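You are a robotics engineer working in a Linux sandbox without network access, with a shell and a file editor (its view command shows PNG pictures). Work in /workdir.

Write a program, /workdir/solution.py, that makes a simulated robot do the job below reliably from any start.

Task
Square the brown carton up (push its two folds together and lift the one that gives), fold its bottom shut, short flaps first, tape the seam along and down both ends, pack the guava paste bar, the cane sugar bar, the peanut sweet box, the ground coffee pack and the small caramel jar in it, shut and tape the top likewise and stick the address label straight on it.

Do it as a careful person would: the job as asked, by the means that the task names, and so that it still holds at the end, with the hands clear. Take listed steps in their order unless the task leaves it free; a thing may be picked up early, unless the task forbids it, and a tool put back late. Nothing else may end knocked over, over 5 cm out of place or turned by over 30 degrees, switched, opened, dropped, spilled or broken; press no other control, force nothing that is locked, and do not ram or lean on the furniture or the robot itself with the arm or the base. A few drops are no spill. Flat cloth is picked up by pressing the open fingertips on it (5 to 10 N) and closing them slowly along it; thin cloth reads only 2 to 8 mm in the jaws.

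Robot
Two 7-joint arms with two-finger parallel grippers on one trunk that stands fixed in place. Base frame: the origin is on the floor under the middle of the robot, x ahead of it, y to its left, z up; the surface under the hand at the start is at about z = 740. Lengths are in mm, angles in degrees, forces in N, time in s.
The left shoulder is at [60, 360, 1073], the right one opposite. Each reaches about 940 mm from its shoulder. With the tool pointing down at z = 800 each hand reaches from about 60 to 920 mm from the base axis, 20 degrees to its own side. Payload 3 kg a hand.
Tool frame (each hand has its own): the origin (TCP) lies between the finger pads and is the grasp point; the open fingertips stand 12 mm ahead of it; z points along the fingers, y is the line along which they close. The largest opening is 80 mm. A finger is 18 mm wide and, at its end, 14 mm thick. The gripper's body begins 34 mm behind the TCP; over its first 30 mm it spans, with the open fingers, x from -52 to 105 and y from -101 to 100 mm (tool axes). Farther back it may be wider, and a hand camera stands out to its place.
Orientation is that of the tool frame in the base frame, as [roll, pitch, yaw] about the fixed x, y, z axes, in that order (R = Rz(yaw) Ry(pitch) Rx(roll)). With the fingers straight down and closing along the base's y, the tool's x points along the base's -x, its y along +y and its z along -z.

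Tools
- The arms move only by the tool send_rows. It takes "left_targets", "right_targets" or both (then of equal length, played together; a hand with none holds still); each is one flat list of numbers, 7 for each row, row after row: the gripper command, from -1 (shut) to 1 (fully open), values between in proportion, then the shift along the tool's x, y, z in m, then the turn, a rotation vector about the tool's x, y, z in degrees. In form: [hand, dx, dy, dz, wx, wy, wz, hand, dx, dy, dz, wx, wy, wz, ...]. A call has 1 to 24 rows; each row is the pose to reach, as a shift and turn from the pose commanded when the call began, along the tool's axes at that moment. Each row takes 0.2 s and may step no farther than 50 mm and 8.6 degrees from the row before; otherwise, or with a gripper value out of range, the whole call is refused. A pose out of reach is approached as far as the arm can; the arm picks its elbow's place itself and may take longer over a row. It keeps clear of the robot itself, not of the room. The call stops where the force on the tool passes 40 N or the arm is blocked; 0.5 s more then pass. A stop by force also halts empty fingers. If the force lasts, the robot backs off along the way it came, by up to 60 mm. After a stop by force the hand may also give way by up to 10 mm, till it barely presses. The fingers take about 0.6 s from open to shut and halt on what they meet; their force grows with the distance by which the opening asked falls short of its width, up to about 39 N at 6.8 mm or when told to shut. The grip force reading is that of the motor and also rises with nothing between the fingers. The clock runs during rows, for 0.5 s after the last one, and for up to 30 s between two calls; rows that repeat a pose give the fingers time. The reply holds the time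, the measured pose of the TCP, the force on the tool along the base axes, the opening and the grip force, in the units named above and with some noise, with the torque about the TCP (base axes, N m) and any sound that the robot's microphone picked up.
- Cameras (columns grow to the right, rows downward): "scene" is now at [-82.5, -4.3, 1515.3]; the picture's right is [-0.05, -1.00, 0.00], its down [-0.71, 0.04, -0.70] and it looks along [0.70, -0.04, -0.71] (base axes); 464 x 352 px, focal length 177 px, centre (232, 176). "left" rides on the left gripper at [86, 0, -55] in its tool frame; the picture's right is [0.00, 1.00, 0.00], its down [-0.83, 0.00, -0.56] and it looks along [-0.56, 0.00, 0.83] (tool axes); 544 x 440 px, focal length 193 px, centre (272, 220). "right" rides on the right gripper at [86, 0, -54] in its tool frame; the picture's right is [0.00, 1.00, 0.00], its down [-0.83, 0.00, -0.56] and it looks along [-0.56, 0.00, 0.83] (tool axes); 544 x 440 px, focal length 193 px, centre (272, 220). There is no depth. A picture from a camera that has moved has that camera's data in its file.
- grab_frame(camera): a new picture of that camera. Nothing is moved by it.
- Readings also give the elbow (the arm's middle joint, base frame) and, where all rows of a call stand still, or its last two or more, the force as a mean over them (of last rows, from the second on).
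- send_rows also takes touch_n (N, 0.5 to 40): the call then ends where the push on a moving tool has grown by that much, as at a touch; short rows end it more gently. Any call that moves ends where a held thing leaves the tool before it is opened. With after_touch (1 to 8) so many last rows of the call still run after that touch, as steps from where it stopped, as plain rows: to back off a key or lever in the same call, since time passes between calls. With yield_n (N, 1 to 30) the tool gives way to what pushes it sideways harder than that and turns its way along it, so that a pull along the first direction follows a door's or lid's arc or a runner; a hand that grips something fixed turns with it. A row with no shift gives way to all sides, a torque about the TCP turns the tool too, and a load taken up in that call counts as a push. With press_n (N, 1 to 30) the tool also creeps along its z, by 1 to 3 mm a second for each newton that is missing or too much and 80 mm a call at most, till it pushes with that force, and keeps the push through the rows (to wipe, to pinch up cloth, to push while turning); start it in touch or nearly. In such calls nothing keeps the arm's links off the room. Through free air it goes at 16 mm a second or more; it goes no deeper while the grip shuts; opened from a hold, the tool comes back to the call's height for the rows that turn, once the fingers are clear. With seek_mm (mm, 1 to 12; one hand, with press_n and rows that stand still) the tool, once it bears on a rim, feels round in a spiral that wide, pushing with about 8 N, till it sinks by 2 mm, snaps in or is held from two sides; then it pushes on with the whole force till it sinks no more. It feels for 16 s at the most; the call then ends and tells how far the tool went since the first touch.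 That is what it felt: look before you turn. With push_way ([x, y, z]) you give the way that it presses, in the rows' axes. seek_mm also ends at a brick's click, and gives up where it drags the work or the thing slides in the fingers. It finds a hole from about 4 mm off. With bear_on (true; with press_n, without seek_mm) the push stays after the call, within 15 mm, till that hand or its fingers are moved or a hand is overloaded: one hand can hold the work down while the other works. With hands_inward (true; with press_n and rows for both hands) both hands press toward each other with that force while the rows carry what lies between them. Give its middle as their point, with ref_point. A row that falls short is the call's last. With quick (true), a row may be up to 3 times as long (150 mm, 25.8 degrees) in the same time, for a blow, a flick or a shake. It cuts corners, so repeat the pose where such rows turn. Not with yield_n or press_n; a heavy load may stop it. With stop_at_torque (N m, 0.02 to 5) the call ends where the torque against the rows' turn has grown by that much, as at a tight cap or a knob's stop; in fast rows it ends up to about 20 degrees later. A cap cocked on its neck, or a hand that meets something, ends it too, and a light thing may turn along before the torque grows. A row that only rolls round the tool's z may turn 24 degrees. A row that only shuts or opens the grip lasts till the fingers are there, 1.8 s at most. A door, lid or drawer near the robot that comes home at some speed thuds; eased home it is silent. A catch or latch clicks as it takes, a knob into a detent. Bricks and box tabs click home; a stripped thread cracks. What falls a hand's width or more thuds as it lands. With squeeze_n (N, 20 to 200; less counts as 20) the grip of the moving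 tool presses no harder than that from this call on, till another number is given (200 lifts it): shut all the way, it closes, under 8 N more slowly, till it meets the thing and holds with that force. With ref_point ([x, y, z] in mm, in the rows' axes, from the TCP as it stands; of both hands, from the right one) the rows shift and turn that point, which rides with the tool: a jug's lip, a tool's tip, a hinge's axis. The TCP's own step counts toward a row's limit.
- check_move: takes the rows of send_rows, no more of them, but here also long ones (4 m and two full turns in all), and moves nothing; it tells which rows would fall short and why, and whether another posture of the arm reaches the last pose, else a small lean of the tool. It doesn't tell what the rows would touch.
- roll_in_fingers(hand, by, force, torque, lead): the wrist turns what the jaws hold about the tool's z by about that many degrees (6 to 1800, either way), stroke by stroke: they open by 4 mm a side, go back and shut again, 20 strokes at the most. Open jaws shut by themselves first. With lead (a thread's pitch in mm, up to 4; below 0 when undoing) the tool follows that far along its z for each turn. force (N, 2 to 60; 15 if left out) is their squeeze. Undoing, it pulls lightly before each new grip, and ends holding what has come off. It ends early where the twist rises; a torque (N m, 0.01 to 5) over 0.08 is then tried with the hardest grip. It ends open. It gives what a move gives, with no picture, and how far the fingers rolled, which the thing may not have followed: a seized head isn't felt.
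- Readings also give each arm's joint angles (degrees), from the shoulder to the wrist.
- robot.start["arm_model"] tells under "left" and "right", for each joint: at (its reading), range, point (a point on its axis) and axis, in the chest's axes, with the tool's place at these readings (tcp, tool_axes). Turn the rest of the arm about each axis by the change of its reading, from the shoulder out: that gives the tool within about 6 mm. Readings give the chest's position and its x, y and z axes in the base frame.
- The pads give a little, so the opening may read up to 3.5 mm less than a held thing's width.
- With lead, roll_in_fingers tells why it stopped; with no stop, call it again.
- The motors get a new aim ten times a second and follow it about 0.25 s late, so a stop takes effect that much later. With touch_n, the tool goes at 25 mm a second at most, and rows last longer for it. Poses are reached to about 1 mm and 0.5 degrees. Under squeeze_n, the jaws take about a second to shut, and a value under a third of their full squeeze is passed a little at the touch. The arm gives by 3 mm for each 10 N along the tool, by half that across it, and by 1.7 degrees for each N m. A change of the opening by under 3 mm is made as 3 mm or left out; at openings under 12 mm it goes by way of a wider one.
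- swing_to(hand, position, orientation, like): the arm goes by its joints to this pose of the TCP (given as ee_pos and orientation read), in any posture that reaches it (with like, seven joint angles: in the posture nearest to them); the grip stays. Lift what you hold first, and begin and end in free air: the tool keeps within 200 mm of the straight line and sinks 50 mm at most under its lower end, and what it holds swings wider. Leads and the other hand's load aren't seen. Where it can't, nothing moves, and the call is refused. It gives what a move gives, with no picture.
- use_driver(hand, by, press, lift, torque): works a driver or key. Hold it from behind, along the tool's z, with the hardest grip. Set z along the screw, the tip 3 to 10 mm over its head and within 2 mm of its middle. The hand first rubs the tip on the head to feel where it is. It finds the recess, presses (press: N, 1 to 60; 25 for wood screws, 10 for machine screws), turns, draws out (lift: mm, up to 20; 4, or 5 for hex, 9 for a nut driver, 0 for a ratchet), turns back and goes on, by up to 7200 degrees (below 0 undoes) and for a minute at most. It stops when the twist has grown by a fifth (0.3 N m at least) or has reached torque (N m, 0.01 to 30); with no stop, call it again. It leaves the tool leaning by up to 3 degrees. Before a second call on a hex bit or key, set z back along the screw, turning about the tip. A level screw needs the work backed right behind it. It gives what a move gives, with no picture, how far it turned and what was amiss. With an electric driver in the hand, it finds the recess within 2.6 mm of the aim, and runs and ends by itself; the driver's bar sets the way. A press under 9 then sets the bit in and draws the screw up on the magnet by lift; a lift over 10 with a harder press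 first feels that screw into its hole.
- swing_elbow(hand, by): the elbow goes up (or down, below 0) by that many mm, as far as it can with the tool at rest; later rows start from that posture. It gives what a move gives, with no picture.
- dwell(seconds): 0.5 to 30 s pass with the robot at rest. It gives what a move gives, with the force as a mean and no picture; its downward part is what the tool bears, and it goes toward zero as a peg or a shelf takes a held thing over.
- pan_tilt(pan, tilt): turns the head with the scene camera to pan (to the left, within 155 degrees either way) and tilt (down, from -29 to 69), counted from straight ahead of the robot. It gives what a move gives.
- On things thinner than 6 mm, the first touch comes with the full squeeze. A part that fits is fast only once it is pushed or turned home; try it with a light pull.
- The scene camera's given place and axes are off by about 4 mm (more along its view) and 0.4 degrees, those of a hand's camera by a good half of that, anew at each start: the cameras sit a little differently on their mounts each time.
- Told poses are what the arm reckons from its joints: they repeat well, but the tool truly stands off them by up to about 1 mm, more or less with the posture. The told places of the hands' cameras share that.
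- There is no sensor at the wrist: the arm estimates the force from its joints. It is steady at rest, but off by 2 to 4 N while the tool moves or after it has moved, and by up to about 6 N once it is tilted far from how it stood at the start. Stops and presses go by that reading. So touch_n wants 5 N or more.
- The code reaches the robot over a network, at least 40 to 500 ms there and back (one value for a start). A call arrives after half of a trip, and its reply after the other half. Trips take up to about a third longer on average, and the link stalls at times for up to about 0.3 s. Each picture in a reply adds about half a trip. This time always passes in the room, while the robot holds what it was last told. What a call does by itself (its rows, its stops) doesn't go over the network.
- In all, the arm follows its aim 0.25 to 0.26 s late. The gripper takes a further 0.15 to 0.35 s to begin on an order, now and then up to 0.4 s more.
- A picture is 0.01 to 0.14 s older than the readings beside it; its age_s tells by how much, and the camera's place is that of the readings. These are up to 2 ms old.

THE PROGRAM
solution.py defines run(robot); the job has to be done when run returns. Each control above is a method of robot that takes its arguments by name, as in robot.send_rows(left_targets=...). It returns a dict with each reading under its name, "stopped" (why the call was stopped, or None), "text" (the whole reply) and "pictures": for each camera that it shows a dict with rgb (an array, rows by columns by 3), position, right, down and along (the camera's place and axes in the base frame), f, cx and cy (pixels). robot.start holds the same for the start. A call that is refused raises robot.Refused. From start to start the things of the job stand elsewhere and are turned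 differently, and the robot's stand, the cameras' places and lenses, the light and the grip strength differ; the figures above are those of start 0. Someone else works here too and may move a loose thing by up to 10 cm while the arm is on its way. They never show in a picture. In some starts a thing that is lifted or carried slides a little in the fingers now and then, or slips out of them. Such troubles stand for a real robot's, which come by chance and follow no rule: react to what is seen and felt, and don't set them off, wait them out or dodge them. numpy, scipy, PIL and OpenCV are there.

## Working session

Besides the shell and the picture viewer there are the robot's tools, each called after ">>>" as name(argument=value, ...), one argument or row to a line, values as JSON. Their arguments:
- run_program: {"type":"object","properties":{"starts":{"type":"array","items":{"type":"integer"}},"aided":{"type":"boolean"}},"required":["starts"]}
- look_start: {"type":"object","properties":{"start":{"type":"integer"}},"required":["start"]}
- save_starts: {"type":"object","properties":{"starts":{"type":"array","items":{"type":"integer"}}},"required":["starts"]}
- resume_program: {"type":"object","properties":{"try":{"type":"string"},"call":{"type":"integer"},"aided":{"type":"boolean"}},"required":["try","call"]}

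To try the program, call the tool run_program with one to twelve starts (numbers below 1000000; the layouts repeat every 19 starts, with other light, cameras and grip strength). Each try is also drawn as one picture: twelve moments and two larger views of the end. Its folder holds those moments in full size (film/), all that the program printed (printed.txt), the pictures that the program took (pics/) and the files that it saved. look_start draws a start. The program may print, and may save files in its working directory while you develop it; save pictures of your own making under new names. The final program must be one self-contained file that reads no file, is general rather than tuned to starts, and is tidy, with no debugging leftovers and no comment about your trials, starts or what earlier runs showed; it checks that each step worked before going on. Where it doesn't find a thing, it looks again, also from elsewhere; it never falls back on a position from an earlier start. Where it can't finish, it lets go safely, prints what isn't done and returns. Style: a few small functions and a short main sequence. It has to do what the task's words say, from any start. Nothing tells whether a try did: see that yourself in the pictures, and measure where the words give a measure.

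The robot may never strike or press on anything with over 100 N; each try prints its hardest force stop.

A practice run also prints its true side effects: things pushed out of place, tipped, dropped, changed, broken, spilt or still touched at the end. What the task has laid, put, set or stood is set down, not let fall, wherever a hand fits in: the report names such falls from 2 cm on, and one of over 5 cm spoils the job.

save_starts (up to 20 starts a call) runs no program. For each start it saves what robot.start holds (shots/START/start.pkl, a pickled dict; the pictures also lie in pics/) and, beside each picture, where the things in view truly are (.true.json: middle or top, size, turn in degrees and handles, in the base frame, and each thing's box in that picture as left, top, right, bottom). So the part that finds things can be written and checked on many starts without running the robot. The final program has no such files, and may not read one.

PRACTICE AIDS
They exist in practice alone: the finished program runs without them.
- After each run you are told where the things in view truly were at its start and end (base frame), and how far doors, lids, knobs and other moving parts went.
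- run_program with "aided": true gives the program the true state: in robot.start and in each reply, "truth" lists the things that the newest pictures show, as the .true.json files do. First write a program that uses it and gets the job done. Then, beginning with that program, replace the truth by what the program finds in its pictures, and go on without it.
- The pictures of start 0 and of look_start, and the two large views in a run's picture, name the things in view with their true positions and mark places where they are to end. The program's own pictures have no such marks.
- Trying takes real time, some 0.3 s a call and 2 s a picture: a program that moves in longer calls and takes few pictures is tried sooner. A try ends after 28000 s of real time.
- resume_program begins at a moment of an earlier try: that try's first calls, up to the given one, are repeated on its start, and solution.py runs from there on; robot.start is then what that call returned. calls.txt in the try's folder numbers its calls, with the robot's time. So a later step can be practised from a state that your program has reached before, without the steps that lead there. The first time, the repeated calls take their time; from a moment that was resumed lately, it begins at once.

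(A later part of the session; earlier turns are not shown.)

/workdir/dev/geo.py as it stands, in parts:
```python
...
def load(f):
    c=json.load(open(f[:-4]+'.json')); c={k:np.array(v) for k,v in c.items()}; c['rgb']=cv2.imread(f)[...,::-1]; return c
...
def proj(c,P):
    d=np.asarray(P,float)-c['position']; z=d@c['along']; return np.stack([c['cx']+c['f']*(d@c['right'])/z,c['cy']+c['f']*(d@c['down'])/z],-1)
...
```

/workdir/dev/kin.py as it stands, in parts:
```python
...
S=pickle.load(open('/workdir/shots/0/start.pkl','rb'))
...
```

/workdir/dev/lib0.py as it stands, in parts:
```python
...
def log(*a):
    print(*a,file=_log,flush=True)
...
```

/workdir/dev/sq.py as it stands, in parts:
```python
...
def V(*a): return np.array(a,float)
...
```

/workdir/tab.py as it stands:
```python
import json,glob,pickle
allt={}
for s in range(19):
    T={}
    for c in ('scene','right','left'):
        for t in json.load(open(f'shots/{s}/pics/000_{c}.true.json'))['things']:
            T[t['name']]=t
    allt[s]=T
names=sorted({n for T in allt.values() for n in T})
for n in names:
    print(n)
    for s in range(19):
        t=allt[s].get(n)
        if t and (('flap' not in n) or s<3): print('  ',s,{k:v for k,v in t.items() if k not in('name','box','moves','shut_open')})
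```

```bash
cd /workdir/dev
cat > mklay.py <<'E'
import json,numpy as np
L={}
for s in range(19):
    T={}
    for c in ('scene','left','right'):
        for t in json.load(open(f'../shots/{s}/pics/000_{c}.true.json'))['things']: T[t['name']]=t
    d={}
    t=T['brown carton inside']; yaw=t['yaw']+90; c,sn=np.cos(np.radians(yaw)),np.sin(np.radians(yaw))
    d['flat']=[t['top'][0]+45*c+85*sn,t['top'][1]+45*sn-85*c,yaw]
    for n,k in (('guava paste bar','guava'),('cane sugar bar','cane'),('peanut sweet box','peanut'),('ground coffee pack','coffee'),('small caramel jar','jar'),('address label','label')):
        d[k]=T[n]['centre'][:2]+[T[n]['yaw']]
    d['label'][2]+=90
    if 'red tape gun' in T: d['gun']=T['red tape gun']['handles'][0][:2]+[T['red tape gun']['yaw']]
    else: d['gun']={2:[631,-437,2],12:[670,-310,10],16:[650,-350,2],18:[631,-337,2]}[s]
    L[s]=d
json.dump(L,open('lay.json','w'))
E
python3 mklay.py; cat /tmp/p7.py; cat col.py; grep -n "^def " ps.py; python3 -c "
import pickle;S=pickle.load(open('../shots/0/start.pkl','rb'));print(S['arm_model']['right']['range'],S['arm_model']['right']['axis'][0]); print(S.keys())"
```

```text
import sys; sys.path.insert(0,'/workdir/dev'); sys.path.insert(0,'/tmp')
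from p5 import *
b=Bot.__new__(Bot)
def run(h,q,ws,show=True):
    m=ARM[h]; lo,hi=np.degrees(m.rng.T); mg=99; jump=0; err=0
    q=m.ik(ws[0][0],ws[0][1],q)[0]
    if show: print(np.round(ws[0][0]),q.round())
    for a,c in zip(ws,ws[1:]):
        for w in b.line((*a[:2],0),(*c[:2],0),20):
            q2,e,an,P=m.ik(w[0],w[1],q,30); jump=max(jump,np.abs(q2-q).max()); q=q2; mg=min(mg,np.minimum(q-lo,hi-q).min()); err=max(err,e)
        if show: print(np.round(c[0]),q.round(),'elbow',P[3].round(),'wrist',P[5].round(),int(mg),int(jump),int(err))
    return int(mg),int(jump),int(err),q
if __name__=='__main__':
  for z,q in ((927,[0,43,68,132,-144,83,60]),(841,[5,61,63,128,-156,93,58])):
    B=Box((624,-34,z),-44)
    run('right',q,[gunpose(B,-133,-52,-76),gunpose(B,-133,-52,-40),gunpose(B,-150,-52,-55),gunpose(B,-150,50,-70),(B(-120,0,90),rot('z',-44)@GQ),((660,-312,z+70),GQ),((680,-312,769),GQ)])
from kin import *
for f in ('sq.py','fl.py'): exec(open(f).read())
def surf(x0,x1,y0,y1,z0,z1,d=5):
    g=[np.linspace(a,b,max(2,int(abs(b-a)/d)+1)) for a,b in ((x0,x1),(y0,y1),(z0,z1))]
    P=np.stack(np.meshgrid(*g),-1).reshape(-1,3); m=np.zeros(len(P),bool)
    for i in range(3): m|=(P[:,i]==g[i][0])|(P[:,i]==g[i][-1])
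    return P[m]
def handpts(w):
    return dict(body=surf(-31,31,-100,100,-110,-34),box=surf(-52,-22,-15,15,-85,-42),cam=surf(72,105,-10,10,-85,-42),
      f=np.vstack([surf(-9,9,w/2,w/2+14,-34,12),surf(-9,9,-w/2-14,-w/2,-34,12)]))
def sd(P,c,h,R=np.eye(3)):
    q=np.abs((P-c)@R)-h; return (np.linalg.norm(np.maximum(q,0),axis=1)+np.minimum(q.max(1),0)).min()
def world(rest=48):
    O={}
    for s in (1,-1):
        O['wu%d'%s]=(V(s*118,0,790),V(4,88,50),np.eye(3)); O['ww%d'%s]=(V(0,s*83,792),V(122,4,52),np.eye(3))
        R=rot('y',s*rest); O['fu%d'%s]=(V(s*122,0,839)+R@V(0,0,42),V(2,82,43),R)
        R=rot('x',-s*rest); O['fw%d'%s]=(V(0,s*86.5,843)+R@V(0,0,42),V(120,2,43),R)
    return O
def place(u,w,drop,roll,pitch,size,depth=3):
    L,W,H=size; R=rot('y',-roll)@frame((0,cs(pitch)[1],-cs(pitch)[0]),Y); Q=rot('y',-roll)
    c=V(u,w,748+H/2+drop); return c+Q@V(0,0,H/2-depth),R,c,Q
def clear(p,R,w,O):
    o={}
    for n,P in handpts(w).items():
        P=P@R.T+p; d={k:sd(P,*v) for k,v in O.items()}; k=min(d,key=d.get); o[n]='%s %.0f'%(k,d[k])
    return o
if __name__=='__main__':
    O=world(); O['bar']=(V(-76,8,767),V(26,47,19),np.eye(3))
    for u in (70,76,82):
      for roll in (18,22,26,30):
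        for drop in (12,17):
            p,R,c,Q=place(u,8,drop,roll,22,(90,45,34)); low=(surf(-22.5,22.5,-45,45,-17,17)@Q.T+c)
            print(u,roll,drop,p.round(),clear(p,R,53,O),'low %.0f maxu %.0f'%(low[:,2].min()-748,low[:,0].max()))
    O['bar2']=(V(76,8,765),V(23,45,17),np.eye(3))
    for pitch in (18,22,26):
      for drop in (3,8,14):
        p,R,c,Q=place(0,27,drop,0,pitch,(95,48,32)); print(pitch,drop,p.round(),clear(p,R,56,O))
3:def sp1(w,u,v):
5:def sp2(w1,w2,u,v):
10:def allik(h,p,R,step=4,margin=3):
29:def dp(h,path,jump=22):
46:def dense(ws,n=5):
[[-164.0, 164.0], [-99.0, 99.0], [-164.0, 164.0], [6.0, 174.0], [-164.0, 164.0], [-33.0, 179.0], [-209.0, 119.0]] [0.0, 0.0, 1.0]
dict_keys(['stopped', 'text', 't', 'left_ee_pos', 'left_orientation', 'left_force', 'left_wrist_torque', 'left_width', 'left_finger_force', 'left_joint angles', 'left_elbow', 'right_ee_pos', 'right_orientation', 'right_force', 'right_wrist_torque', 'right_width', 'right_finger_force', 'right_joint angles', 'right_elbow', 'chest position', 'chest axes', 'head pan, tilt', 'pictures', 'arm_model'])
```

```bash
cd /workdir/runs; ls -d 06[0-6]*; for d in 061*; do echo $d; cut -c1-110 $d/log.txt | grep -v "^ " | awk 'NR<=2 || /left the|slip|!!|lost/' | head -8; wc -l < $d/log.txt; done; cat ../dev/e7.py | head -30
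```

```text
060_start17
061_start0
061_start1
061_start17
061_start2
061_start3
061_start36
062_start17
063_start17
064_start17
065_start17
066_start17
061_start0
gun [ 631. -337.  769.] 2.0 0
[gun] t=19.9 r:[ 679.6 -311.   768.9] F[-0.6 -1.9  1.2] w39.8
23
061_start1
lost
1
061_start17
gun [ 631. -337.  769.] 2.0 0
[gun] t=20.5 r:[ 680.5 -309.6  769.2] F[ 0.4  0.6 -1.2] w40.0
!! ['stopped in row 5 (right hand): the held thing left the tool; the commanded pose is now the measured one']
10
061_start2
gun [ 631. -437.  769.] 2.0 0
[gun] t=16.2 r:[ 679.  -410.3  768.8] F[0.8 0.9 0.8] w39.9
!! ['stopped in row 4 (right hand): the held thing left the tool; the commanded pose is now the measured one']
32 124.3 [172.4 276.1] 0.0 23.0 stopped in row 4 (right hand): the held thing left the tool; the commanded pos
11
061_start3
gun [ 631. -387.  769.] 2.0 0
[gun] t=16.4 r:[ 680.7 -360.2  770.1] F[-2.3  1.2  1. ] w40.0
!! ['stopped in row 5 (right hand): the held thing left the tool; the commanded pose is now the measured one']
!! ['stopped in row 18 (right hand): the force on the tool passed its limit at 40 N (the readings are from aft
17
061_start36
gun [ 631. -337.  769.] 2.0 0
[gun] t=19.3 r:[ 679.7 -310.6  769.3] F[1.3 4.1 1.3] w39.9
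5
def main(b):
    drag17(b)
    square(b,586,-45)
    c=T(b,'brown carton back wall')['centre']
    stand(b,c[0],c[1],(625,-20),-46)
    b.home('right'); b.home('left'); b.snap('scene')
    splay(b,centre(b)); shorts(b,centre(b)); longs(b,centre(b)); centre(b)
```

```bash
cd /workdir/runs; for d in 061_start17 061_start2 061_start3 061_start36 061_start0; do echo $d; cut -c1-100 $d/log.txt | head -24; done
```

```text
061_start17
gun [ 631. -337.  769.] 2.0 0
[gun] t=20.5 r:[ 680.5 -309.6  769.2] F[ 0.4  0.6 -1.2] w40.0
[gun] t=26.9 r:[ 679.7 -311.7 1068. ] F[ 1.5  1.  -4.3] w21.9
!! ['stopped in row 5 (right hand): the held thing left the tool; the commanded pose is now the meas
0 32.1 [209.5 302.7] 0.0 18.8 None
gun [ 562. -352.  769.] -2.0 0
1 46.9 [108.  206.2] 21.9 24.2 None
4 57.6 [107.4 207.9] 21.9 24.0 None
5 61.1 [105.5 210. ] 21.9 24.2 None
end 184.3
061_start2
gun [ 631. -437.  769.] 2.0 0
[gun] t=16.2 r:[ 679.  -410.3  768.8] F[0.8 0.9 0.8] w39.9
[gun] t=21.8 r:[ 679.  -411.7 1069.1] F[-0.4  1.  -3.5] w21.9
0 27.1 [ 99.8 205.5] 21.9 30.1 None
!! ['stopped in row 4 (right hand): the held thing left the tool; the commanded pose is now the meas
32 124.3 [172.4 276.1] 0.0 23.0 stopped in row 4 (right hand): the held thing left the tool; the com
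gun [ 606. -428.  769.] -4.0 0
33 137.4 [102.6 188.6] 21.9 30.8 None
38 152.8 [104.3 192.3] 21.9 29.6 None
39 155.9 [104.4 190.3] 21.9 30.2 None
end 155.9
061_start3
gun [ 631. -387.  769.] 2.0 0
[gun] t=16.4 r:[ 680.7 -360.2  770.1] F[-2.3  1.2  1. ] w40.0
!! ['stopped in row 5 (right hand): the held thing left the tool; the commanded pose is now the meas
[gun] t=21.3 r:[ 679.9 -361.5  954.4] F[-1.8  1.7 -0.7] w0.0 heard: thud stopped in row 5 (right han
0 25.7 [137.  288.3] 0.0 25.8 None
gun [ 641. -414.  769.] 9.0 0
!! ['stopped in row 18 (right hand): the force on the tool passed its limit at 40 N (the readings ar
1 37.7 [130.7 207.3] 21.9 34.1 None
3 43.8 [132.7 208.3] 21.9 34.1 None
6 52.9 [135.  210.3] 21.9 34.0 None
10 65.1 [139.1 214.9] 21.9 34.3 None
21 98.6 [138.1 212.9] 21.9 34.5 None
23 104.7 [139.  212.1] 21.9 33.7 None
25 110.8 [142. 214.] 21.9 33.8 None
28 120.0 [137.5 211.9] 21.9 33.8 None
31 129.8 [136.3 212.1] 21.9 34.5 None
end 154.2
061_start36
gun [ 631. -337.  769.] 2.0 0
[gun] t=19.3 r:[ 679.7 -310.6  769.3] F[1.3 4.1 1.3] w39.9
[gun] t=25.5 r:[ 679.8 -310.1 1068.7] F[ 1.1  1.1 -3.3] w21.9
0 31.3 [107.6 210.9] 21.9 30.1 None
end 166.2
061_start0
gun [ 631. -337.  769.] 2.0 0
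[gun] t=19.9 r:[ 679.6 -311.   768.9] F[-0.6 -1.9  1.2] w39.8
[gun] t=26.5 r:[ 679.7 -310.  1068.1] F[-1.3 -0.2 -5.3] w21.8
0 32.4 [ 98.3 188.1] 21.8 38.6 None
1 36.0 [ 98.5 193.8] 21.8 38.6 None
2 39.7 [ 97.7 191.7] 21.8 39.3 None
7 57.6 [ 97.9 195.3] 21.8 38.9 None
9 64.7 [ 97.9 194.7] 21.8 39.1 None
14 82.5 [ 98.1 195.7] 21.8 38.5 None
15 86.0 [ 97.8 193.4] 21.8 39.0 None
18 96.8 [ 98.  196.4] 21.8 39.2 None
19 100.5 [ 98.4 188.7] 21.8 38.8 None
20 104.8 [ 97.  193.1] 21.8 39.1 None
21 108.4 [ 98.1 190.4] 21.8 39.0 None
24 119.0 [ 97.5 194.7] 21.8 38.9 None
25 122.6 [ 97.5 190.2] 21.8 39.1 None
27 129.7 [ 97.6 187.5] 21.8 39.1 None
28 133.2 [ 97.6 189.5] 21.8 38.8 None
29 136.8 [ 97.7 187.4] 21.8 38.8 None
33 151.0 [ 97.3 186.5] 21.8 39.3 None
34 154.5 [ 97.5 188. ] 21.8 38.9 None
37 165.2 [ 96.9 186.7] 21.8 39.4 None
end 172.3
```

```bash
cd /workdir/dev; cat > cst.py <<'E'
from geo import *
L=json.load(open('lay.json'))
def rz(d): c,s=np.cos(np.radians(d)),np.sin(np.radians(d)); return np.array([[c,-s,0],[s,c,0],[0,0,1]])
def samp(c,P):
    uv=proj(c,P).astype(int); ok=(uv[:,0]>2)&(uv[:,0]<c['rgb'].shape[1]-2)&(uv[:,1]>2)&(uv[:,1]<(265 if c['rgb'].shape[0]>400 else 350))
    return c['rgb'][uv[ok,1],uv[ok,0]].astype(float)
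def patch(o,yaw,a,b,z):
    g=np.stack(np.meshgrid(np.linspace(-a,a,15),np.linspace(-b,b,15),[0]),-1).reshape(-1,3); return g@rz(yaw).T+(o[0],o[1],z)
def f(p): l=np.log(p+4); return np.stack([l[...,0]-l[...,1],l[...,1]-l[...,2],l.mean(-1)],-1)
D={}
for s in range(19):
  l=L[str(s)]
  for cam in ('left','right'):
    c=load(f'../shots/{s}/pics/000_{cam}.png')
    t=samp(c,patch((740,0),0,200,600,740)); 
    t=f(t); sat=t[:,0]+t[:,1]; ref=np.median(t[sat<np.percentile(sat,50)],0); D.setdefault('ref',[]).append(ref[None]); 
    P=dict(table=patch((900,0),0,40,600,740),card=patch(l['flat'],l['flat'][2],110,180,752),floor=patch((400,0),0,100,600,0),guava=patch(l['guava'],l['guava'][2],43,20,772),cane=patch(l['cane'],l['cane'][2],38,20,768),peanut=patch(l['peanut'],l['peanut'][2],40,18,774),coffee=patch(l['coffee'],l['coffee'][2],42,22,778),lid=patch(l['jar'],0,15,15,800),handle=patch(l['gun'],l['gun'][2],50,6,780),label=patch(l['label'],l['label'][2],50,33,815))
    for k,p in P.items():
        v=samp(c,p)
        if len(v): D.setdefault(k,[]).append(f(v)-ref)
np.set_printoptions(precision=2,suppress=True,linewidth=200)
for k,v in D.items():
    m=np.array([np.median(x,0) for x in v]); a=np.vstack(v)
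    print(k.ljust(7),'med',np.median(a,0),'medrange',m.min(0),m.max(0),'p10',np.percentile(a,10,0),'p90',np.percentile(a,90,0))
E
python3 cst.py
```

```text
ref     med [0.15 0.16 4.61] medrange [0.03 0.07 4.14] [0.2  0.23 4.87] p10 [0.09 0.11 4.37] p90 [0.19 0.2  4.83]
card    med [0.2  0.31 0.18] medrange [ 0.12  0.24 -0.05] [0.26 0.36 0.34] p10 [ 0.13  0.24 -0.01] p90 [0.24 0.36 0.34]
floor   med [0.24 0.05 0.27] medrange [0.03 0.01 0.09] [0.29 0.09 0.47] p10 [0.1  0.   0.02] p90 [0.3  0.08 0.54]
guava   med [0.37 0.01 0.36] medrange [ 0.13 -0.06 -0.15] [0.76 0.06 0.57] p10 [-0.03 -0.08 -0.12] p90 [0.96 0.08 0.8 ]
lid     med [-0.    0.65  0.54] medrange [-0.16  0.28  0.29] [0.15 0.75 0.68] p10 [-0.15  0.32  0.31] p90 [0.11 0.75 0.66]
cane    med [-0.05  0.08  0.69] medrange [-0.19 -0.03  0.57] [0.08 0.24 0.87] p10 [-0.13 -0.01  0.23] p90 [0.11 0.26 0.89]
handle  med [ 1.01  0.03 -0.15] medrange [ 0.01 -0.03 -0.66] [ 1.08  0.07 -0.06] p10 [ 0.66 -0.02 -0.3 ] p90 [ 1.08  0.08 -0.05]
label   med [-0.11 -0.11  0.8 ] medrange [-0.16 -0.14  0.65] [-0.06 -0.07  0.98] p10 [-0.14 -0.14  0.59] p90 [-0.07 -0.08  0.96]
peanut  med [0.02 0.77 0.5 ] medrange [-0.15  0.47  0.23] [0.18 0.99 0.7 ] p10 [-0.09  0.56  0.21] p90 [0.18 0.96 0.69]
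coffee  med [-0.26  0.27  0.19] medrange [-0.49  0.1  -0.21] [-0.17  0.36  0.67] p10 [-0.52  0.11 -0.27] p90 [-0.14  0.39  0.64]
table   med [ 0.05  0.05 -0.02] medrange [ 0.02  0.02 -0.28] [0.09 0.09 0.07] p10 [-0.02 -0.   -0.37] p90 [0.18 0.29 0.28]
```

```bash
mkdir -p /workdir/dev/p && cd /workdir/dev/p && cat > a_core.py <<'E'
"""Make up a carton, pack it, tape it shut and label it with a two-armed robot.

Lengths are in mm, angles in degrees and forces in N, in the robot's base frame.
A way point is (position, rotation, jaw opening); a None or missing entry stays as it is.
"""
from collections import namedtuple
from dataclasses import dataclass, replace
from itertools import product

import cv2
import numpy as np
from scipy.spatial.transform import Rotation

X, Y, Z = np.eye(3)
TABLE = 740.0
SIDES = {"left": 1, "right": -1}
SHOULDERS = {hand: np.array([60.0, 360 * side, 1073]) for hand, side in SIDES.items()}


class Failed(Exception):
    """A step did not work."""


class Slipped(Failed):
    """The thing in the jaws has left them."""


def require(condition, complaint):
    if not condition:
        raise Failed(complaint)


# ---------------------------------------------------------------- geometry

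def vec(*values):
    return np.array(values, float)


def unit(v):
    return v / np.linalg.norm(v)


def cs(angle):
    return np.cos(np.radians(angle)), np.sin(np.radians(angle))


def heading(yaw):
    return vec(*cs(yaw), 0)


def bearing(v):
    return np.degrees(np.arctan2(v[1], v[0]))


def turn(axis, angle):
    return Rotation.from_rotvec(axis * np.radians(angle)).as_matrix()


def frame(z, x):
    """Axes with that z, and x as near to the given one as it can be."""
    z = unit(z)
    x = unit(x - z * (x @ z))
    return np.column_stack([x, np.cross(z, x), z])


def down(camera, pitch=0.0, roll=0.0):
    """Fingers down, the camera toward a level direction and raised by pitch."""
    c, s = cs(pitch)
    return turn(camera, roll) @ frame(s * camera - c * Z, camera)


def raised(point, height):
    return (point[0] + height * Z, *point[1:])


def steps(start, end, step):
    return np.linspace(start, end, int(np.ceil(abs(end - start) / step)) + 1)


# ---------------------------------------------------------------- the arms

class Arms:
    """Leads the hands through way points and keeps the newest readings."""

    def __init__(self, robot):
        self.robot, self.last, self.sounds = robot, robot.start, []
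        self.aim = {hand: (*self.pose(hand), 0 if self.last[hand + "_finger_force"] > 8
                           else self.width(hand)) for hand in SIDES}

    def pose(self, hand):
        angles = self.last[hand + "_orientation"]
        return (vec(*self.last[hand + "_ee_pos"]),
                Rotation.from_euler("xyz", angles, degrees=True).as_matrix())

    def force(self, hand):
        return vec(*self.last[hand + "_force"])

    def width(self, hand):
        return min(80.0, self.last[hand + "_width"])

    def call(self, tool, hands, **arguments):
        """Use a tool that moves. True if it ended at a touch that was asked for."""
        self.last = getattr(self.robot, tool)(**arguments)
        text, stopped = self.last["text"], self.last["stopped"] or ""
        for line in text.splitlines():
            if line.startswith("heard:"):
                self.sounds += line[6:].replace(",", " ").split()
        for hand in hands:
            self.aim[hand] = (*self.pose(hand), self.aim[hand][2])
        if "left the tool" in stopped:
            raise Slipped("it slipped out of the fingers")
        if "touch" in stopped and "touch_n" in arguments:
            return True
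        require(not stopped, stopped)
        require("out of reach" not in text, "a pose was out of reach")
        return False

    def play(self, paths, **options):
        """Send way points, one for each row, as one call."""
        before = dict(self.aim)
        for hand, path in paths.items():
            origin, axes, _ = before[hand]
            options[hand + "_targets"] = [round(float(value), 6) for p, R, opening in path for value in (
                opening / 40 - 1, *axes.T @ (p - origin) / 1000,
                *Rotation.from_matrix(axes.T @ R).as_rotvec(degrees=True))]
            self.aim[hand] = path[-1]
        if self.call("send_rows", paths, **options):
            return True
        for hand, path in paths.items():
            p, R, opening = path[-1]
            there, force = self.pose(hand)[0], self.force(hand)
            if "press_n" in options:
                way = before[hand][1] @ options.get("push_way", Z)
                self.aim[hand] = (there + way * max(0, -force @ way) / 2.7, R, opening)
            elif np.linalg.norm(there - p) < 15 and (
                    np.linalg.norm(p - before[hand][0]) < 60 or np.linalg.norm(force) > 5):
                self.aim[hand] = path[-1]
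        return False

    def move(self, left=None, right=None, step=35.0, swivel=7.5, **options):
        """Go through way points in straight lines, step and swivel being the most for a row."""
        goals = {hand: way if isinstance(way, list) else [way]
                 for hand, way in (("left", left), ("right", right)) if way is not None}
        paths = {hand: [self.aim[hand]] for hand in goals}
        for i in range(max(map(len, goals.values()))):
            legs = {}
            for hand, way in goals.items():
                start, given = paths[hand][-1], (*way[min(i, len(way) - 1)], None, None)
                p, R, opening = (old if new is None else new for old, new in zip(start, given))
                legs[hand] = (start, p - start[0], Rotation.from_matrix(start[1].T @ R).as_rotvec(), opening)
            rows = int(np.ceil(max(max(1, np.linalg.norm(shift) / step, np.degrees(np.linalg.norm(spin)) / swivel)
                                   for _, shift, spin, _ in legs.values()) - 1e-6))
            for (hand, (start, shift, spin, opening)), k in product(legs.items(), np.arange(1, rows + 1) / rows):
                paths[hand].append((start[0] + k * shift, start[1] @ Rotation.from_rotvec(k * spin).as_matrix(), opening))
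        return any(self.play({hand: path[i:i + 24] for hand, path in paths.items()}, **options)
                   for i in range(1, len(paths[hand]), 24))

    def shift(self, hand, by, **options):
        return self.move(**{hand: (self.aim[hand][0] + by,)}, **options)

    def grip(self, hand, opening):
        self.move(**{hand: [(None, None, opening)] * 5})

    def press(self, hand, force, way, rows=8, **options):
        """Creep along a direction until the hand pushes with that force."""
        way = [float(value) for value in self.aim[hand][1].T @ way]
        self.play({hand: [self.aim[hand]] * rows}, press_n=force, push_way=way, **options)

    def swing(self, hand, position, rotation, like=None):
        """Go to a pose in free air by the joints, which also puts the elbow up again."""
        if like is None:
            wrist = position - 200 * rotation[:, 2] - SHOULDERS[hand]
            azimuth = -SIDES[hand] * bearing(wrist)
            last = azimuth + SIDES[hand] * bearing(-rotation[:, 0])
            like = [azimuth, 25, 0, 105, 0, 60, (last + 225) % 360 - 225]
        angles = Rotation.from_matrix(rotation).as_euler("xyz", degrees=True)
        target = dict(hand=hand, position=position.tolist(), orientation=angles.tolist(),
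                      like=[float(value) for value in like])
        try:
            self.call("swing_to", [hand], **target)
        except self.robot.Refused:
            between = (self.aim[hand][0] + position) / 2
            self.move(**{hand: (vec(*between[:2], max(between[2], position[2]) + 80),)})
            self.call("swing_to", [hand], **target)

    def elbow(self, hand, height):
        self.call("swing_elbow", [], hand=hand, by=float(height - self.last[hand + "_elbow"][2]))

    def park(self, *hands):
        for hand in hands or SIDES:
            self.swing(hand, vec(620, 330 * SIDES[hand], 1100), down(-X))


E
cat > b_shapes.py <<'E'
# ---------------------------------------------------------------- shapes

Block = namedtuple("Block", "middle half axes")
CORNERS = np.array(list(product((-1, 1), repeat=3)), float)


def block(middle, size, axes=np.eye(3)):
    return Block(vec(*middle), vec(*size) / 2, axes)


def drum(middle, diameter, height):
    return [block(middle, (diameter, 0.27 * diameter, height), turn(Z, a)) for a in range(0, 180, 30)]


def placed(blocks, origin, axes):
    return [Block(origin + axes @ b.middle, b.half, axes @ b.axes) for b in blocks]


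def corners(b):
    return b.middle + (CORNERS * b.half) @ b.axes.T


def skin(b, spacing=12):
    """Points spread over a block's faces."""
    grid = np.array(list(product(*(steps(-h, h, spacing) for h in b.half))))
    return b.middle + grid[np.isclose(abs(grid), b.half).any(1)] @ b.axes.T


def gap(points, blocks):
    """The least distance from points to blocks, below 0 where they enter one."""
    beyond = [abs((points - b.middle) @ b.axes) - b.half for b in blocks]
    return min(((np.linalg.norm(np.maximum(d, 0), axis=1) + np.minimum(d.max(1), 0)).min() for d in beyond),
               default=np.inf)


HAND = np.vstack([skin(b) for b in (
    block((0, 0, -72), (56, 200, 76)), block((-37, 0, -63), (30, 30, 43)),
    block((88, 0, -63), (33, 20, 43)), block((0, 0, -180), (90, 90, 140)))])
FINGER = skin(block((0, 0, -11), (18, 14, 46)), 8)


def room(way, blocks):
    """How far a hand keeps from blocks at these way points."""
    return min(gap(np.vstack([HAND, FINGER + (opening / 2 + 7) * Y, FINGER - (opening / 2 + 7) * Y]) @ R.T + p, blocks)
               for p, R, opening in way)


def roomiest(options, clearance, enough):
    """The first option that leaves room enough, else the one that leaves most."""
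    return max(options, key=lambda option: min(enough, clearance(option)))


def nearest_first(wanted, low, high, step=5):
    return sorted(steps(low, high, step), key=lambda value: abs(value - wanted))


@dataclass(frozen=True)
class Thing:
    """A rigid thing on the table, with its shape about a point of the table's top."""
    x: float
    y: float
    yaw: float
    shape: list

    def at(self, along, across, height):
        return vec(self.x, self.y, TABLE) + turn(Z, self.yaw) @ (along, across, height)

    def blocks(self):
        return placed(self.shape, self.at(0, 0, 0), turn(Z, self.yaw))


END, SIDE, WALL, FLAP, CARD = 122.0, 86.5, 101.0, 85.0, 4.0
RIMS = {"lying": TABLE, "bottom up": TABLE + FLAP + WALL + 1, "upright": TABLE + WALL + 2}


@dataclass(frozen=True)
class Carton:
    """The carton. Standing, u runs along its seam and w to the left of that; lying, u runs through it.

    corner is the angle between its walls. near and far (short), left and right (long) are the
    angles of the upper flaps: 0 straight up, 90 shut, below 0 spread outward.
    """
    x: float
    y: float
    yaw: float
    stance: str
    corner: float = 90.0
    near: float = 0.0
    far: float = 0.0
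    left: float = 0.0
    right: float = 0.0

    @property
    def u(self):
        return heading(self.yaw)

    @property
    def w(self):
        return heading(self.yaw + 90)

    def at(self, u, w, z):
        """A point by its place from the middle of the rim (lying: of the table under the carton)."""
        return vec(self.x, self.y, RIMS[self.stance] + z) + u * self.u + w * self.w

    def blocks(self):
        across = heading(self.corner)
        depth = WALL + (0 if self.stance == "upright" else FLAP)
        parts = [block((0, 0, 2 - depth), (2 * END, 2 * SIDE, CARD))] if self.stance == "upright" else []
        for foot, along, half, sunk, angle in (
                (-END * X, across, SIDE, CARD, self.near), (END * X, -across, SIDE, CARD, self.far),
                (SIDE * across, X, END, 0, self.left), (-SIDE * across, -X, END, 0, self.right)):
            wall = frame(Z, along)
            flap = turn(along, angle) @ wall
            parts += [block(foot - depth / 2 * Z, (2 * half, CARD, depth), wall),
                      block(foot - sunk * Z + FLAP / 2 * flap[:, 2], (2 * half - 6, CARD, FLAP), flap)]
        if self.stance == "lying":
            return placed(parts, self.at(-WALL / 2, 0, 4 + SIDE * across[1]), frame(-self.u, -self.w))
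        return placed(parts, self.at(0, 0, 0), turn(Z, self.yaw))


def bar(length, width, height):
    return [block((0, 0, height / 2), (length, width, height))]


GOODS = {"ground coffee pack": (95, 52, 38), "peanut sweet box": (90, 45, 34), "guava paste bar": (95, 48, 32),
         "cane sugar bar": (85, 50, 28), "small caramel jar": (52, 52, 60)}
JAR = "small caramel jar"
GUN_RED = [block((4, 0, 29), (124, 22, 28)), *drum((129.5, 29.5, 56), 76, 4)]
GUN = [GUN_RED[0], block((150, 22, 29), (170, 124, 58))]
LABEL = [block((0, 0, 75), (114, 76, 0.4))]
FEEDER = [block((26, 0, 37.5), (118, 120, 75)), *LABEL]


E
cat > c_see.py <<'E'
# ---------------------------------------------------------------- seeing

def above(value, level, width):
    return np.clip((value - level) / width, -1, 1)


def both(*tests):
    return np.min(tests, axis=0)


COLOURS = {
    "card": lambda red, yellow, light: both(above(yellow, 0.17, 0.07), above(red, -0.02, 0.05)),
    "gun": lambda red, yellow, light: both(above(red, 0.55, 0.15), above(-yellow, -0.3, 0.1)),
    "label": lambda red, yellow, light: both(above(light, 0.3, 0.2), above(-yellow, -0.1, 0.05)),
    "guava paste bar": lambda red, yellow, light: both(above(red, 0.3, 0.15), above(-yellow, -0.25, 0.1)),
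    "cane sugar bar": lambda red, yellow, light: both(above(light, 0.35, 0.15), above(-yellow, -0.38, 0.08),
                                                      above(-red, -0.2, 0.08)),
    "ground coffee pack": lambda red, yellow, light: both(above(-red, 0.16, 0.08), above(yellow, -0.02, 0.05)),
    "peanut sweet box": lambda red, yellow, light: above(yellow - red, 0.3, 0.12),
    JAR: lambda red, yellow, light: both(above(yellow - red, 0.3, 0.12), above(light, 0.1, 0.1)),
}


class View:
    """A hand camera's picture as redness, yellowness and lightness, counted from those of the table."""

    def __init__(self, picture):
        self.picture = picture
        rgb = cv2.GaussianBlur(np.float32(picture["rgb"]), (0, 0), 0.6)
        r, g, b = np.log(rgb[:int(picture["cy"] + 0.25 * picture["f"])] + 4).transpose(2, 0, 1)
        self.tints = np.dstack([r - g, g - b, (r + g + b) / 3])
        table = self.sample(self.tints, plane(TABLE, 10), np.nan).reshape(-1, 3)
        table = table[np.isfinite(table[:, 0])]
        dull = table[:, 0] + table[:, 1]
        self.tints -= np.median(table[dull <= np.percentile(dull, 40)], axis=0)

    def project(self, points):
        """Columns and rows, whole numbers being the pixels' middles."""
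        p = self.picture
        right, low, depth = ((points - p["position"]) @ vec(*p[axis]) for axis in ("right", "down", "along"))
        scale = p["f"] / np.maximum(depth, 1)
        return np.stack([p["cx"] - 0.5 + right * scale, p["cy"] - 0.5 + low * scale], -1)

    def sample(self, image, points, outside=0.0):
        return cv2.remap(image, np.float32(self.project(points)), None, cv2.INTER_LINEAR, borderValue=(outside,) * 3)

    def evidence(self, colour):
        """From -1 to 1 for each pixel: how well it has that colour."""
        return np.float32(COLOURS[colour](*self.tints.transpose(2, 0, 1)))


def plane(height, spacing, xs=(520, 970)):
    """A grid over the table's working part, at a height."""
    x, y = np.meshgrid(np.arange(*xs, spacing), np.arange(-700, 680, spacing), indexing="ij")
    return np.dstack([x, y, np.full(x.shape, height)])


def outline(shape, polygons):
    mask = np.zeros(shape, np.uint8)
    for points in polygons:
        cv2.fillConvexPoly(mask, cv2.convexHull(np.int32(np.clip(points, -1e4, 1e4) * 16)), 1, shift=4)
    return mask


def fit(views, colour, thing, **strides):
    """Adjust the named fields of a thing until its outline covers its colour in all views.

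    Gives the thing and the share of its outline that has the colour.
    """
    maps = [cv2.resize(view.evidence(colour), None, fx=2, fy=2) for view in views]

    def cover(candidate):
        points = np.array([corners(b) for b in candidate.blocks()])
        masks = [outline(image.shape, 2 * view.project(points) + 0.5) for view, image in zip(views, maps)]
        areas = [cv2.countNonZero(mask) for mask in masks]
        return sum(cv2.mean(image, mask)[0] * area for image, mask, area in zip(maps, masks, areas)), sum(areas)

    best = cover(thing)
    for scale in (1, 1 / 2, 1 / 4, 1 / 8, 1 / 16, 1 / 32):
        for _ in range(12):
            before = best
            for (name, stride), sign in product(strides.items(), (1, -1)):
                candidate = replace(thing, **{name: getattr(thing, name) + sign * scale * stride})
                score = cover(candidate)
                if score[0] > best[0]:
                    thing, best = candidate, score
            if best is before:
                break
    return thing, (1 + best[0] / max(best[1], 1)) / 2


def search(view, colour, shape, yaws, hidden=(), xs=(520, 970), spacing=4):
    """Slide a shape over the table at these yaws: where it fits its colour best, and how well."""
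    grid = plane(TABLE + max(corners(b)[:, 2].max() for b in shape), spacing, xs)
    found = np.maximum(view.evidence(colour), 0)
    found[outline(found.shape, [view.project(corners(b)) for b in hidden]) > 0] = 0
    found = view.sample(found, grid)
    reach = int(max(np.linalg.norm(corners(b)[:, :2], axis=1).max() for b in shape) / spacing) + 5
    best = (-np.inf, None)
    for yaw in yaws:
        inner = outline((2 * reach + 1,) * 2, [corners(b)[:, 1::-1] / spacing + reach
                                               for b in placed(shape, np.zeros(3), turn(Z, yaw))])
        ring = cv2.dilate(inner, np.ones((7, 7))) - inner
        score = cv2.filter2D(found, -1, inner / inner.sum() - ring / ring.sum(), borderType=cv2.BORDER_CONSTANT)
        if score.max() > best[0]:
            best = (score.max(), Thing(*grid.reshape(-1, 3)[score.argmax(), :2], yaw, shape))
    return best[1], best[0]


E
cat > ../vt1.py <<'E'
import sys,json,time,pickle
for f in ('a_core','b_shapes','c_see'): exec(open(f'/workdir/dev/p/{f}.py').read())
np.set_printoptions(precision=1,suppress=True,linewidth=200)
L=json.load(open('/workdir/dev/lay.json'))
def pic(f):
    c=json.load(open(f[:-4]+'.json')); c={k:np.array(v) for k,v in c.items()}; c['rgb']=cv2.imread(f)[...,::-1]; return c
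def draw(v,things,name=None,colour=None):
    im=np.ascontiguousarray(v.picture['rgb'][...,::-1]).copy()
    if colour: e=v.evidence(colour); im[:len(e)]=(im[:len(e)]*.5+(e[...,None]+1)*60).astype(np.uint8)
    for t in things:
        m=outline(im.shape[:2],[v.project(corners(b)) for b in t.blocks()])
        cv2.drawContours(im,cv2.findContours(m,cv2.RETR_LIST,cv2.CHAIN_APPROX_NONE)[0],-1,(0,255,0),1)
    if name: cv2.imwrite(name,im)
    return im
if __name__=='__main__':
  for s in range(19):
    l=L[str(s)]; V={c:View(pic(f'/workdir/shots/{s}/pics/000_{c}.png')) for c in ('left','right')}; t0=time.time()
    o=f'{s:2d}'
    t,q=max((search(v,'card',bar(272,412,12),range(-30,31,10)) for v in V.values()),key=lambda r:r[1])
    c,q2=fit(list(V.values()),'card',Carton(t.x,t.y,t.yaw,'lying',2),x=16,y=16,yaw=6)
    o+=f" flat {vec(c.x,c.y,c.yaw)-l['flat']} {q:.2f} {q2:.2f}"
    t,q=search(V['right'],'gun',GUN_RED,range(-180,180,10)); t,q2=fit([V['right']],'gun',t,x=8,y=8,yaw=6); o+=f" gun {vec(t.x,t.y,t.yaw)-l['gun']} {q:.2f} {q2:.2f}"
    t,q=search(V['right'],'label',LABEL,range(-60,61,10)); t,q2=fit([V['right']],'label',t,x=8,y=8,yaw=6); o+=f" lab {vec(t.x,t.y,t.yaw)-l['label']} {q:.2f} {q2:.2f}"
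    print(o,'%.1fs'%(time.time()-t0))
E
cd ..; python3 vt1.py
```

```text
 0 flat [-4.   0.  -0.6] 0.76 0.98 gun [135.5   9.  158. ] 0.33 0.57 lab [-4.   3.2  0. ] 0.64 0.99 0.6s
 1 flat [-2.6 -4.2 -1.1] 0.86 0.98 gun [ 85.  -30.  150.8] 0.31 0.54 lab [-3. -2.  0.] 0.46 0.97 0.6s
 2 flat [ 3.  -1.  -0.8] 0.81 0.97 gun [-1.8  3.  -0.9] 0.46 0.94 lab [-5.   3.5 -0.4] 0.77 0.97 0.4s
 3 flat [-0.5 -2.  -0.6] 0.93 0.98 gun [ 0.8  0.  -0.1] 0.74 0.88 lab [-0.2 -1.8  0. ] 0.92 0.97 0.5s
 4 flat [0. 2. 0.] 0.71 0.97 gun [  13.    2. -179.] 0.30 0.33 lab [-7.   6.  66.8] 0.46 0.77 0.5s
 5 flat [ 0.4 -1.6  0. ] 0.87 0.97 gun [4.  0.8 0.1] 0.75 0.88 lab [ 2.8  2.  -0.9] 0.89 0.99 0.4s
 6 flat [-2.1 -4.1  0.4] 0.93 0.97 gun [-0.8 -1.5 -0.1] 0.64 0.90 lab [ 25.5 -13.5 -90.2] 0.35 0.94 0.4s
 7 flat [ 0.4  2.  -0.2] 0.84 0.98 gun [ 1.8  2.5 -0.3] 0.69 0.88 lab [ 0.2  0.  -0.5] 0.85 0.97 0.4s
 8 flat [-1.5  3.  -0.6] 0.80 0.98 gun [0.  7.  0.2] 0.71 0.85 lab [-413.5  573.    54.1] 0.33 1.00 0.6s
 9 flat [-0.5 -0.5 -0.4] 0.89 0.98 gun [1.8 2.8 0.1] 0.71 0.87 lab [-0.5  1.5 -0.4] 0.95 0.99 0.5s
10 flat [ 0.5 -3.5 -0.4] 0.92 0.98 gun [ 2. -1.  0.] 0.62 0.87 lab [ 2.  -4.2  0.8] 0.91 0.98 0.5s
11 flat [-2.  -1.8 -0.8] 0.84 0.98 gun [0.5 1.8 0.2] 0.63 0.87 lab [-2.   1.5 -0.2] 0.92 0.98 0.5s
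12 flat [ 1.3 -4.4 -0.1] 0.80 0.98 gun [  3.2 -38.5  -4.5] 0.32 0.96 lab [ 0.   1.5 -1.1] 0.19 0.95 0.6s
13 flat [ 2. -1.  0.] 0.87 0.97 gun [-103.   44.  -32.] 0.28 0.30 lab [-1.  -1.2 -0.2] 0.55 0.98 0.5s
14 flat [-3.5 -1.8 -0.8] 0.83 0.97 gun [ 0.8  1.5 -0.3] 0.38 0.94 lab [-1.  -2.2  1.2] 0.86 0.99 0.5s
15 flat [-2.7 -1.2 -0.7] 0.89 0.99 gun [ 1.8 -2.  -0.4] 0.36 0.95 lab [-126.   818.5  -39.4] 0.22 0.45 0.5s
16 flat [ 0.7  1.2 -0.2] 0.89 0.98 gun [ 28.  -58.5  -2.4] 0.61 0.92 lab [ 5.  -6.5  0. ] 0.89 0.98 0.5s
17 flat [-0.5  2.  -0.6] 0.95 0.97 gun [ 0.   2.8 -0.5] 0.69 0.89 lab [-0.5  0.8 -0.8] 0.93 1.00 0.5s
18 flat [-2.4 -1.5 -1.1] 0.91 0.98 gun [ 92.5 -19.5 148. ] 0.32 0.62 lab [-2.8 -4.   0. ] 0.65 0.99 0.4s
```

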